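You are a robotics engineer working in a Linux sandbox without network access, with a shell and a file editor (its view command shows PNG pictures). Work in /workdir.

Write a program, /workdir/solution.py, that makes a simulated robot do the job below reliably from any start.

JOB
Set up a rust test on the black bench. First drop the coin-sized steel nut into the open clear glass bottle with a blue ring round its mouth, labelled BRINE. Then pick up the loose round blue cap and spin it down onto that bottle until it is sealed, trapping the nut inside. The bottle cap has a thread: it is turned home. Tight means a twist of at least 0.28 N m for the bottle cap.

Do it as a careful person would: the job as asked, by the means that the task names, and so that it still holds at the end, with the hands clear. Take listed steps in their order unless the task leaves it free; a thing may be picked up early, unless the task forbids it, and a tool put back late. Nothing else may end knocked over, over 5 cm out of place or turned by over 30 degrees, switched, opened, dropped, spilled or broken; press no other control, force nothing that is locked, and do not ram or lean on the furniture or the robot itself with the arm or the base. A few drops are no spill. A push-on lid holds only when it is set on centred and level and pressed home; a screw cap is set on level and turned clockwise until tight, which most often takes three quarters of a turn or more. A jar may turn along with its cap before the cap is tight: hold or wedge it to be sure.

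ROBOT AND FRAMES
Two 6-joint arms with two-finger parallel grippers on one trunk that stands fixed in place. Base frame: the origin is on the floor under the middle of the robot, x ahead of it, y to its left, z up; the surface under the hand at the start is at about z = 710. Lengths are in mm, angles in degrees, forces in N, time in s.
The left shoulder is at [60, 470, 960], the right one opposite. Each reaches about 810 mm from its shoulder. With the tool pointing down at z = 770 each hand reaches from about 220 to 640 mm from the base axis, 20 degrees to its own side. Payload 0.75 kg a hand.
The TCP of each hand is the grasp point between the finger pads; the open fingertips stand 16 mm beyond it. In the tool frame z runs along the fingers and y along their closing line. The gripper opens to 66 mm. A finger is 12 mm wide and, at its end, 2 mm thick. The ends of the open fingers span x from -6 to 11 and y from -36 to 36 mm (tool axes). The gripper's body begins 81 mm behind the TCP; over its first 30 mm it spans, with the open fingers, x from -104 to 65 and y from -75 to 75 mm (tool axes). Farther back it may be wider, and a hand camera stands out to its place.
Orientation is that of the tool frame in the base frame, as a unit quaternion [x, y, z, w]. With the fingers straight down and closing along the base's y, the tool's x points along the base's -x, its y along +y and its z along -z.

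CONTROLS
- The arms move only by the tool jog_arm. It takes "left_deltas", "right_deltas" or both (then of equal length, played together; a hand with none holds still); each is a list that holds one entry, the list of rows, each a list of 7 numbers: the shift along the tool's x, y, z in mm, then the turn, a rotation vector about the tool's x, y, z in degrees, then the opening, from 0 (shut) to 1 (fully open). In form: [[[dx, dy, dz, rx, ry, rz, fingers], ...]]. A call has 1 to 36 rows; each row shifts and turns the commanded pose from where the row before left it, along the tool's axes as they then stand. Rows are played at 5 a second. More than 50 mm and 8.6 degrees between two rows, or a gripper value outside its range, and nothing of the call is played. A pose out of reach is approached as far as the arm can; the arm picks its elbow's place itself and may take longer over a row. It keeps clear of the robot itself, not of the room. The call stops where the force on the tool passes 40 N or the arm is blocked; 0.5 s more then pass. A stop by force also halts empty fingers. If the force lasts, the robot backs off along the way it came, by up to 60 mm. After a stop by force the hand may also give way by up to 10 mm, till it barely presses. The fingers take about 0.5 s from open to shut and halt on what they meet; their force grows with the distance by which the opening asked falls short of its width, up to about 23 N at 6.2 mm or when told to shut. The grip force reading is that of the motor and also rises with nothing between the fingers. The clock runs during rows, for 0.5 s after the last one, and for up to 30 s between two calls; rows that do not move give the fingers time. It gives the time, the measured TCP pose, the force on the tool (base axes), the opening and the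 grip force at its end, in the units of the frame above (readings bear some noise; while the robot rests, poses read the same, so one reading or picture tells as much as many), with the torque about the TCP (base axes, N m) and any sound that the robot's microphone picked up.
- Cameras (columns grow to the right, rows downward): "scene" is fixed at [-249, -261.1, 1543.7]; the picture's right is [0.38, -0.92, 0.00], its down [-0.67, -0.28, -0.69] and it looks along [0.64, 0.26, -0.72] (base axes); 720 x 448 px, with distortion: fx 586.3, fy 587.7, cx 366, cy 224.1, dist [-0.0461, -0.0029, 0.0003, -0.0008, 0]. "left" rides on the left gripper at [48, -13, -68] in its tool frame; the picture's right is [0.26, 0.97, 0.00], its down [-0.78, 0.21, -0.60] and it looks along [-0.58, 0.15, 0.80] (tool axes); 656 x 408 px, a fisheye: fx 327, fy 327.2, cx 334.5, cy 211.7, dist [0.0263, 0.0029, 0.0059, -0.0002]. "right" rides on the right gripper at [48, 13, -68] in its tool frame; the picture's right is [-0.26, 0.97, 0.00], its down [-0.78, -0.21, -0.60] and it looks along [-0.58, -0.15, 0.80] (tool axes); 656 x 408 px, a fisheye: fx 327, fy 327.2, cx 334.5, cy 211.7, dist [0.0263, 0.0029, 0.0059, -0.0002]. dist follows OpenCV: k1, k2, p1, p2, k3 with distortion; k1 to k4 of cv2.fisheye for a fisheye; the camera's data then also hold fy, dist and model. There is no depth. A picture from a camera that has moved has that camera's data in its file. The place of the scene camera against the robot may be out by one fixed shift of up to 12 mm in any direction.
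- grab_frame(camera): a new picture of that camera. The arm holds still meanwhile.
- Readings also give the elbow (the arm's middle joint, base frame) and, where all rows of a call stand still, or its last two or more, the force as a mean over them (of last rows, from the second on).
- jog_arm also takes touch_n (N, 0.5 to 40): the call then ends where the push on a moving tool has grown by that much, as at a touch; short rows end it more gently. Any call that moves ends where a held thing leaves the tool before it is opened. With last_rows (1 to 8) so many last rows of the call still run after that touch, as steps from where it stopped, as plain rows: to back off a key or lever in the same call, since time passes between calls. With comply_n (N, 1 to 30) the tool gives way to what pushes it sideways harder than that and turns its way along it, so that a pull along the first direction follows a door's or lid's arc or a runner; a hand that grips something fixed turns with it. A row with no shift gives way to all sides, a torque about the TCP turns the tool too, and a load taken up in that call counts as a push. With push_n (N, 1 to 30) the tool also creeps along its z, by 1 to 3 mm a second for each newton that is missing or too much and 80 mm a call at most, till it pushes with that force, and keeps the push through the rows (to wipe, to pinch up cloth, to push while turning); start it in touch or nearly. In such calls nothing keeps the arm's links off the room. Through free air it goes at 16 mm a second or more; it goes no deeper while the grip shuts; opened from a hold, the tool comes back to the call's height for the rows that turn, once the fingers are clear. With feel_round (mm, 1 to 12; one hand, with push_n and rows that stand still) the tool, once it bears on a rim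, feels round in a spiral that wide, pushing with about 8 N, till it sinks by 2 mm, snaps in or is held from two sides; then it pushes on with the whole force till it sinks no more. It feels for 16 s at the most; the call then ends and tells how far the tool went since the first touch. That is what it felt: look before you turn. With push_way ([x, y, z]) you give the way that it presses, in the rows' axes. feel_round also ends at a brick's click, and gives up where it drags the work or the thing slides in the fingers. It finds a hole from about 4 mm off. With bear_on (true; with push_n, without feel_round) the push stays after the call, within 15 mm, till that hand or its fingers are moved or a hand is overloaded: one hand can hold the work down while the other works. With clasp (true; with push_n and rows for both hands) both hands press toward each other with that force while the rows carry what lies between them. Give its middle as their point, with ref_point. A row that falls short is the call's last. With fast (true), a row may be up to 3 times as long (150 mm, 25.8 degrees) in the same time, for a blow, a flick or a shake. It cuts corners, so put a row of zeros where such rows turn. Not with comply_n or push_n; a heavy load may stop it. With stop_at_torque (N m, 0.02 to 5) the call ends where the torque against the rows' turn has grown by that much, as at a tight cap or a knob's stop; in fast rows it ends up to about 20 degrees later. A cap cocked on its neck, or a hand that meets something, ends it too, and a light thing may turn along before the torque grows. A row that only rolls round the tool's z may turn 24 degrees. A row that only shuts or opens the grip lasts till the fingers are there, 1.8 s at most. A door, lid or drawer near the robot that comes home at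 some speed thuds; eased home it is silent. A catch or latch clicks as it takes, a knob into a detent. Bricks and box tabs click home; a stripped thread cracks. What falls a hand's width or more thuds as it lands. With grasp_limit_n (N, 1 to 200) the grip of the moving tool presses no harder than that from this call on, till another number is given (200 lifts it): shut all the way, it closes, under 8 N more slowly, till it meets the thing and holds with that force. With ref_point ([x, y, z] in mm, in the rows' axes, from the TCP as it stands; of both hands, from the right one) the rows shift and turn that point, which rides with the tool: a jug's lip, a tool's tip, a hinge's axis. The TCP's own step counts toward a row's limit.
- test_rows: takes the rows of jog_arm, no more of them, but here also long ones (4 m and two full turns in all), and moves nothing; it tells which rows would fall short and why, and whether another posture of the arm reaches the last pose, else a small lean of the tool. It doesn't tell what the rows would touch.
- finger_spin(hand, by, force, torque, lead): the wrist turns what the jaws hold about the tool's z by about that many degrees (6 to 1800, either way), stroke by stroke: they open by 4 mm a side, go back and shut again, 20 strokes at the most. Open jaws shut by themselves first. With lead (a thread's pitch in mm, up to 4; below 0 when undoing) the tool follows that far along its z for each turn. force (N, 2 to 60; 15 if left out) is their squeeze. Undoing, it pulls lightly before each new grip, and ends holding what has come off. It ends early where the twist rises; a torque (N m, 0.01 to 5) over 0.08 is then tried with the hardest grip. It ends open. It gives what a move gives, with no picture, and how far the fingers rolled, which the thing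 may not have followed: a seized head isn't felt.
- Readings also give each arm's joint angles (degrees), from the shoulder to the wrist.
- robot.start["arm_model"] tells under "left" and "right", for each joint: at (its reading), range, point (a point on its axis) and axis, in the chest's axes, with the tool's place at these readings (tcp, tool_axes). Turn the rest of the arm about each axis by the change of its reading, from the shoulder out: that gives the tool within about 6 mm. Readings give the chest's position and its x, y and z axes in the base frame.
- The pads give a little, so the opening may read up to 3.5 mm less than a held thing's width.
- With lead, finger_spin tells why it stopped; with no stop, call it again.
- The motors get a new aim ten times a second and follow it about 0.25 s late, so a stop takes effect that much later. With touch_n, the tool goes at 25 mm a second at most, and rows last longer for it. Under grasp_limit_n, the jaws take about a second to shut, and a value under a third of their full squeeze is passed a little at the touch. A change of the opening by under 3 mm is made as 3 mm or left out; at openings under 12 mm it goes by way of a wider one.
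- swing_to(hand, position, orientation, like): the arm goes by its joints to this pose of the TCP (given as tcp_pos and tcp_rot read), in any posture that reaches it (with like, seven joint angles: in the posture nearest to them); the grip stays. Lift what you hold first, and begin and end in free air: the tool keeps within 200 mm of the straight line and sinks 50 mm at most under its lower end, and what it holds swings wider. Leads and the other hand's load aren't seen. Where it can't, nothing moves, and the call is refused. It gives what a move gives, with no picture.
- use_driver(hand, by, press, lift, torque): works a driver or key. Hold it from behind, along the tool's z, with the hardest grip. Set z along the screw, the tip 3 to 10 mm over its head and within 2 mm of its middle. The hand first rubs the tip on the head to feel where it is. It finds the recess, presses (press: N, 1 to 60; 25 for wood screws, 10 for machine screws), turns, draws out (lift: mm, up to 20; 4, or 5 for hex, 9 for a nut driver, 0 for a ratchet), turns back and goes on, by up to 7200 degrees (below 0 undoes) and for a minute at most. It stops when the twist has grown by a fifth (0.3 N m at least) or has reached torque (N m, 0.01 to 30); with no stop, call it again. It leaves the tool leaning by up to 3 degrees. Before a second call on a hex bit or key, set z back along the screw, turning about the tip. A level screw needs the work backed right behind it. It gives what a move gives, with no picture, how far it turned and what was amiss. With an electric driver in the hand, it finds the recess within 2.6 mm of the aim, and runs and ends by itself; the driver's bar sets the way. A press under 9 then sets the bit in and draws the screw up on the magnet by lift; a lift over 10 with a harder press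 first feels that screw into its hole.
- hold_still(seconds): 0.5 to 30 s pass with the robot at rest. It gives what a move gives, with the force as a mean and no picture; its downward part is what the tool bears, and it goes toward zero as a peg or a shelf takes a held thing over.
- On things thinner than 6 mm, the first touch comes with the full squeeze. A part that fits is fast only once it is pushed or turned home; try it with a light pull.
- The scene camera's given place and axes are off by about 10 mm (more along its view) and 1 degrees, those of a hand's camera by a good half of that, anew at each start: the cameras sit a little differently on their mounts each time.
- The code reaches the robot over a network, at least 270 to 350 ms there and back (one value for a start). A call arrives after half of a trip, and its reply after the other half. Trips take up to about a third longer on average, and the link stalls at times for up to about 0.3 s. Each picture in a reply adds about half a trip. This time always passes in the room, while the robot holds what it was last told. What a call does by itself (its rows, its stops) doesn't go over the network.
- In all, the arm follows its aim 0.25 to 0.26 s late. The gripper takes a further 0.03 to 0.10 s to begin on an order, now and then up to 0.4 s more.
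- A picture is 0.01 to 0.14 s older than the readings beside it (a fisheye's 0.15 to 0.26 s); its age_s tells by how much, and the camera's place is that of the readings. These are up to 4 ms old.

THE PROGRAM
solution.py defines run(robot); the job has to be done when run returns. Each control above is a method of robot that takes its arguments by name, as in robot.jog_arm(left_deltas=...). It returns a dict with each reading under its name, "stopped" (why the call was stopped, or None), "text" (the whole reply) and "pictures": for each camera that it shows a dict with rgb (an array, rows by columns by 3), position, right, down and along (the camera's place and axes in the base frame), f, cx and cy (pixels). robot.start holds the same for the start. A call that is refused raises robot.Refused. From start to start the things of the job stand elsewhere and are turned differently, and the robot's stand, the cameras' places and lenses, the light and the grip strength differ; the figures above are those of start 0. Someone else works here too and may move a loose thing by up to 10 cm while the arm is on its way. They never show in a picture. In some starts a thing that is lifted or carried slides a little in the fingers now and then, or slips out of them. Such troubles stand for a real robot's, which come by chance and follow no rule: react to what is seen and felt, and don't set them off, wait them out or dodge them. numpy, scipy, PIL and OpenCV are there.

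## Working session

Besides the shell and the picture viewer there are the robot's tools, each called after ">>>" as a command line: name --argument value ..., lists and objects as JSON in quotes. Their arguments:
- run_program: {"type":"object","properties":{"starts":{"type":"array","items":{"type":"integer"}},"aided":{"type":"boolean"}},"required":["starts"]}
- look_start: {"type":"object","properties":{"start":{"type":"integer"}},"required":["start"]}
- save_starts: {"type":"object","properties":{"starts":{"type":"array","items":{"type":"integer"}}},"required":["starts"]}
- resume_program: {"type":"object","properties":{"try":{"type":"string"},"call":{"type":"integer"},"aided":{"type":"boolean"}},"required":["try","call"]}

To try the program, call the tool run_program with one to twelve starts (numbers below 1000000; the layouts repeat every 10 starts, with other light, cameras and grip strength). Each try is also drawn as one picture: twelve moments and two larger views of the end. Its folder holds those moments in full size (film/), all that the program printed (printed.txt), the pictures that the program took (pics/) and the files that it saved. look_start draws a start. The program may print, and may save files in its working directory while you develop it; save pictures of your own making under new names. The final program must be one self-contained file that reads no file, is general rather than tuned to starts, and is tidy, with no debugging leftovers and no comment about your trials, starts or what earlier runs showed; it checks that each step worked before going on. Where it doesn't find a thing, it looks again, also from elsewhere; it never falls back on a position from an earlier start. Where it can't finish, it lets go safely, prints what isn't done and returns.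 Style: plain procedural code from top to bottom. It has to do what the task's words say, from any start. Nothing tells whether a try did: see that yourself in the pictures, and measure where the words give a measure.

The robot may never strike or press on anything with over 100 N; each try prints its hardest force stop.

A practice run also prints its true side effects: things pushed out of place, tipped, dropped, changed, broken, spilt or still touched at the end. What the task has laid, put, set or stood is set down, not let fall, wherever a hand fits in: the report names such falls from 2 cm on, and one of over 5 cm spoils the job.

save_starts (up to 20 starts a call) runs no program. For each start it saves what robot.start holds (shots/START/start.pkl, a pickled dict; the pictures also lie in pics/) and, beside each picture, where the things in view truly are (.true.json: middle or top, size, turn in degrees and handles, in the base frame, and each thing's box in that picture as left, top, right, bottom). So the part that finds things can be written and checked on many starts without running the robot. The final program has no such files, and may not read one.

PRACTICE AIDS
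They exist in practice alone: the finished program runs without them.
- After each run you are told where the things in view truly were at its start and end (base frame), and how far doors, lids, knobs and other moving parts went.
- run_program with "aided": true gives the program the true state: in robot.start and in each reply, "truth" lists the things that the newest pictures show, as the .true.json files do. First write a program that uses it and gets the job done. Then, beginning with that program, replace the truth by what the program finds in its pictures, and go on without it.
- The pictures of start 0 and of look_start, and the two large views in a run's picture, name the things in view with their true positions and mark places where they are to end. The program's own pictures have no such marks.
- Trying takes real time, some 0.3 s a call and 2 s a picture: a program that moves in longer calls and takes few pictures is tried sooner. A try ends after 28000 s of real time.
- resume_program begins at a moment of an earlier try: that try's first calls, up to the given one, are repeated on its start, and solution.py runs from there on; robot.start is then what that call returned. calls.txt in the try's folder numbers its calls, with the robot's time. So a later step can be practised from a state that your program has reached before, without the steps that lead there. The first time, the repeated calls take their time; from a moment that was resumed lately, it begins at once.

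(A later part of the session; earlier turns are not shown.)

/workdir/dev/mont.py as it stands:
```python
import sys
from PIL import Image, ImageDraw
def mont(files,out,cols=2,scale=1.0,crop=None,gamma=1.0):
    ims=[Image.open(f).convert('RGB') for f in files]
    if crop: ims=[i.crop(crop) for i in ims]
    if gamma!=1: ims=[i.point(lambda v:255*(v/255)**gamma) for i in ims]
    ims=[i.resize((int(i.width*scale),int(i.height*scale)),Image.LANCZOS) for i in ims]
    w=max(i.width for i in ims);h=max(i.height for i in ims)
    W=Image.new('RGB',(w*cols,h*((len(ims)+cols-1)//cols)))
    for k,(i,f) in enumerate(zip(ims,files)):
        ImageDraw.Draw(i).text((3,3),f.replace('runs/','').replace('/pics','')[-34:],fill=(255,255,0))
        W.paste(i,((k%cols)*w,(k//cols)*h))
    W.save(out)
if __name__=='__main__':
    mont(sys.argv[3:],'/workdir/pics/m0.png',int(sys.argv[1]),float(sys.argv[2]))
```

```bash
cd /workdir; cat runs/014_start1/notes.txt runs/014_start1/printed.txt; python3 dev/mont.py 2 1 $(ls runs/014_start1/pics/*right.png | tail -2) $(ls runs/014_start1/pics/*scene.png | tail -2) $(ls runs/014_start1/pics/*left.png | sed -n '2p;$p')
```

```text
open tool [264.16 -26.51 817.51] hd 102.2 z [-12.1  56. ] F [-1.88 -0.43  4.38] Mz [-0.09 -0.1  -0.07 -0.09] w 66.1 None 
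      cap ([259.0, -22.0, 847.0], 124.0, 0, [839.0, 855.0]) bot ([259.0, -22.0, 780.0], 0.0, 0, [710.0, 850.0])
55.6
held tool [264.99 -26.03 818.22] hd 101.8 z [-11.69  56.09] F [-0.75 -1.29  5.45] Mz [0.04 0.05 0.02 0.05] w 55.6 None 
      cap ([261.0, -21.0, 847.0], 123.0, 1, [839.0, 855.0]) bot ([260.0, -21.0, 780.0], 0.0, 1, [710.0, 851.0])
cap [263.66 -21.76 855.     0.     0.    20.59  18.77]
[ 0.09 -0.13 -0.13 -0.25  0.04 -0.24]
gripped tool [263.57 -21.93 858.73] hd 30.2 z [0.07 0.14] F [ 2.42 -7.13  8.28] Mz [0.03 0.   0.   0.03] w 40.6 None 
      cap ([260.0, -20.0, 847.0], 124.0, 0, [839.0, 855.0]) bot ([260.0, -21.0, 780.0], 0.0, 0, [710.0, 850.0])
MARK both call 29
[] [0.08, -0.04, -0.08] [-0.8, 0.5, 3.7] 101.98749430140843
roll15 tool [263.56 -21.83 858.63] hd 15.6 z [0.   0.25] F [-5.1  12.9   2.09] Mz [0.05 0.08 0.05] w 40.6 None 
      cap ([260.0, -21.0, 847.0], 109.0, 0, [838.0, 855.0]) bot ([260.0, -21.0, 780.0], 0.0, 0, [710.0, 850.0])
[] [0.2, -0.01, -0.08] [0.1, -1.3, 2.9] 102.05422210124817
roll15 tool [263.57 -21.93 858.44] hd 0.5 z [0.02 0.16] F [ 3.14 -8.49  7.58] Mz [0.11 0.06 0.06] w 40.6 None 
      cap ([260.0, -21.0, 846.0], 94.0, 0, [838.0, 855.0]) bot ([260.0, -21.0, 780.0], 0.0, 0, [710.0, 850.0])
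[] [0.01, -0.11, -0.17] [-0.9, -0.7, 3.1] 101.98683062571251
roll15 tool [263.37 -21.92 857.92] hd -14.2 z [0.17 0.2 ] F [  6.18 -15.19  10.05] Mz [0.16 0.12 0.13] w 40.6 None 
      cap ([260.0, -21.0, 846.0], 79.0, 0, [838.0, 854.0]) bot ([260.0, -21.0, 780.0], 0.0, 0, [710.0, 850.0])
[] [0.12, -0.1, -0.04] [0.1, -1.9, 3.5] 101.98683062571251
roll10 tool [263.57 -21.82 857.82] hd -24.4 z [0.17 0.1 ] F [  3.33 -10.62   9.63] Mz [0.11 0.05 0.08] w 40.6 None 
      cap ([260.0, -21.0, 846.0], 69.0, 0, [838.0, 854.0]) bot ([260.0, -21.0, 780.0], 0.0, 0, [710.0, 850.0])
[] [0.08, -0.07, -0.01] [-0.9, -0.3, 3.1] 101.98746893866326
roll10 tool [263.57 -21.73 857.73] hd -34.3 z [0.09 0.16] F [-0.89  1.66  5.31] Mz [0.1  0.08 0.09] w 40.6 None 
      cap ([260.0, -21.0, 846.0], 59.0, 0, [838.0, 854.0]) bot ([260.0, -21.0, 780.0], 0.0, 0, [710.0, 850.0])
[] [0.05, -0.12, -0.01] [-1.6, 0.2, 3.8] 101.98746893866326
roll10 tool [263.57 -21.53 857.64] hd -44.4 z [0.01 0.12] F [-5.58 14.07  1.14] Mz [0.1  0.11 0.08] w 40.6 None 
      cap ([260.0, -21.0, 846.0], 49.0, 0, [838.0, 854.0]) bot ([260.0, -21.0, 780.0], 0.0, 0, [710.0, 850.0])
[] [-0.03, -0.12, -0.23] [-1.7, -1.4, 3.8] 101.9873043292721
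roll5 tool [263.67 -21.64 857.55] hd -49.0 z [-0.05  0.07] F [  3.96 -11.62   8.76] Mz [0.22 0.21 0.16] w 40.6 None 
      cap ([260.0, -21.0, 846.0], 45.0, 0, [838.0, 854.0]) bot ([260.0, -21.0, 780.0], 0.0, 0, [710.0, 850.0])
[] [0.02, -0.09, -0.14] [-1.2, -2.6, 3.4] 101.98747516514365
roll5 tool [263.57 -21.53 857.44] hd -53.8 z [0.04 0.08] F [  5.05 -13.21  10.02] Mz [0.27 0.28 0.31] w 40.6 None 
      cap ([260.0, -21.0, 846.0], 40.0, 0, [838.0, 854.0]) bot ([260.0, -21.0, 780.0], 0.0, 0, [710.0, 850.0])
[] [-0.16, -0.15, -0.41] [-1.4, -1.6, 4.1] 101.98805275487409
roll5 tool [263.78 -21.64 857.66] hd -58.4 z [-0.08 -0.07] F [  3.29 -10.45   8.19] Mz [0.39 0.35 0.35] w 40.6 None 
      cap ([260.0, -21.0, 846.0], 36.0, 0, [838.0, 854.0]) bot ([260.0, -21.0, 780.0], -1.0, 0, [710.0, 850.0])
[] [-0.12, -0.11, -0.23] [-1.3, 0.9, 3.6] 101.98828025213223
roll5 tool [264.08 -21.53 857.83] hd -63.1 z [0.07 0.04] F [ 0.69 -2.75  6.4 ] Mz [0.51 0.46 0.44] w 40.6 None 
      cap ([260.0, -20.0, 846.0], 32.0, 0, [838.0, 854.0]) bot ([260.0, -20.0, 780.0], -1.0, 0, [710.0, 850.0])
[] [0.09, 0.02, -0.26] [-0.3, 2.0, 3.2] 101.70119411988107
roll5 tool [264.15 -20.73 857.73] hd -68.0 z [0.03 0.25] F [-4.93 12.    0.83] Mz [0.53 0.49 0.35] w 40.6 None 
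      cap ([260.0, -20.0, 846.0], 27.0, 0, [838.0, 854.0]) bot ([260.0, -20.0, 780.0], -3.0, 0, [710.0, 850.0])
[] [-0.27, -0.03, -0.36] [-1.5, 1.7, 4.7] 101.76404975078245
roll5 tool [264.36 -20.73 857.63] hd -72.6 z [-0.01  0.21] F [ 2.78 -8.06  8.25] Mz [0.65 0.59 0.56] w 40.6 None 
      cap ([260.0, -20.0, 846.0], 23.0, 1, [837.0, 854.0]) bot ([260.0, -20.0, 780.0], -3.0, 0, [710.0, 850.0])
[] [-0.2, -0.05, -0.45] [-1.5, 1.0, 5.3] 101.65567387420558
roll5 tool [265.06 -20.52 857.62] hd -77.6 z [0.11 0.2 ] F [-1.99  4.64  4.38] Mz [0.61 0.6  0.58] w 40.2 None 
      cap ([261.0, -20.0, 846.0], 18.0, 1, [837.0, 854.0]) bot ([260.0, -20.0, 780.0], -4.0, 1, [710.0, 851.0])
[] [-0.16, 0.1, -0.71] [-0.7, 1.1, 5.1] 101.4162401682239
roll5 tool [265.96 -20.43 857.63] hd -82.0 z [-0.03  0.25] F [-0.07 -0.74  6.51] Mz [0.79 0.79 0.74] w 40.2 None 
      cap ([262.0, -20.0, 846.0], 15.0, 1, [837.0, 854.0]) bot ([261.0, -19.0, 780.0], -6.0, 1, [710.0, 851.0])
[] [0.48, 0.14, -0.85] [-2.9, 0.5, 3.5] 101.4200279190153
roll5 tool [265.77 -20.62 857.23] hd -86.3 z [0.02 0.16] F [ 0.82 -1.43  6.02] Mz [0.91 0.88 0.92] w 40.2 None 
      cap ([261.0, -19.0, 846.0], 13.0, 0, [837.0, 854.0]) bot ([261.0, -19.0, 780.0], -8.0, 0, [710.0, 850.0])
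[] [0.44, 0.09, -0.73] [-2.5, 2.5, 3.7] 101.60338538740946
roll5 tool [266.06 -20.22 856.82] hd -90.9 z [0.06 0.23] F [ 2.35 -6.09  7.07] Mz [1.12 1.03 0.95] w 40.2 None 
      cap ([262.0, -19.0, 846.0], 11.0, 0, [837.0, 854.0]) bot ([262.0, -19.0, 780.0], -10.0, 0, [710.0, 850.0])
[] [0.26, 0.04, -0.61] [-2.4, 2.0, 6.3] 101.43480740757646
roll5 tool [266.97 -20.12 856.62] hd -96.5 z [0.04 0.19] F [ 2.72 -5.91  6.23] Mz [0.95 0.82 0.84] w 40.2 None 
      cap ([263.0, -18.0, 846.0], 7.0, 0, [837.0, 854.0]) bot ([263.0, -18.0, 780.0], -15.0, 0, [710.0, 850.0])
[] [0.06, 0.16, -0.7] [-0.8, 0.6, 7.6] 101.38287236842235
roll5 tool [267.36 -19.61 856.91] hd -101.3 z [0.09 0.25] F [  5.39 -10.57   7.86] Mz [1.03 0.92 0.84] w 40.2 None 
      cap ([263.0, -18.0, 845.0], 3.0, 0, [837.0, 854.0]) bot ([263.0, -18.0, 780.0], -18.0, 0, [710.0, 850.0])
[] [-0.12, -0.07, -0.49] [-3.1, -1.6, 9.9] 101.63278428136721
roll10 tool [267.05 -19.34 857.03] hd -113.0 z [-0.15  0.3 ] F [ 4.67 -8.2   8.34] Mz [0.46 0.44 0.4 ] w 40.2 None 
      cap ([263.0, -19.0, 846.0], -5.0, 0, [837.0, 854.0]) bot ([263.0, -19.0, 780.0], -27.0, 0, [710.0, 850.0])
[] [0.19, -0.01, -0.67] [-4.4, -1.6, 11.6] 102.17416091779018
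roll10 tool [265.15 -19.75 856.86] hd -121.4 z [-0.29  0.28] F [0.   2.06 4.7 ] Mz [0.84 0.8  0.79] w 40.2 None 
      cap ([261.0, -19.0, 846.0], -13.0, 0, [837.0, 854.0]) bot ([261.0, -19.0, 780.0], -35.0, 0, [710.0, 850.0])
[] [0.24, 0.12, -0.67] [-3.9, -1.5, 12.0] 102.12433359660312
roll10 tool [266.35 -19.53 856.62] hd -130.3 z [-0.04  0.32] F [-0.19  0.86  4.14] Mz [1.21 1.17 1.07] w 40.2 None 
      cap ([262.0, -19.0, 845.0], -21.0, 0, [837.0, 854.0]) bot ([262.0, -19.0, 780.0], -42.0, 0, [710.0, 850.0])
[] [0.15, 0.31, -0.56] [-1.2, -0.7, 11.1] 101.73354235796438
roll10 tool [269.64 -18.   856.57] hd -140.6 z [0.16 0.5 ] F [-0.81  8.82  2.92] Mz [0.97 1.01 0.93] w 40.2 None 
      cap ([263.0, -19.0, 846.0], -24.0, 0, [837.0, 854.0]) bot ([263.0, -18.0, 780.0], -45.0, 0, [710.0, 850.0])
[] [0.19, 0.1, -0.31] [-2.2, -2.6, 12.6] 101.46968836538845
roll10 tool [272.03 -16.97 857.04] hd -152.5 z [0.35 0.48] F [ 6.41 -4.91  6.2 ] Mz [0.56 0.51 0.43] w 40.2 None 
      cap ([265.0, -18.0, 845.0], -32.0, 0, [837.0, 854.0]) bot ([265.0, -18.0, 780.0], -54.0, 0, [710.0, 850.0])
```

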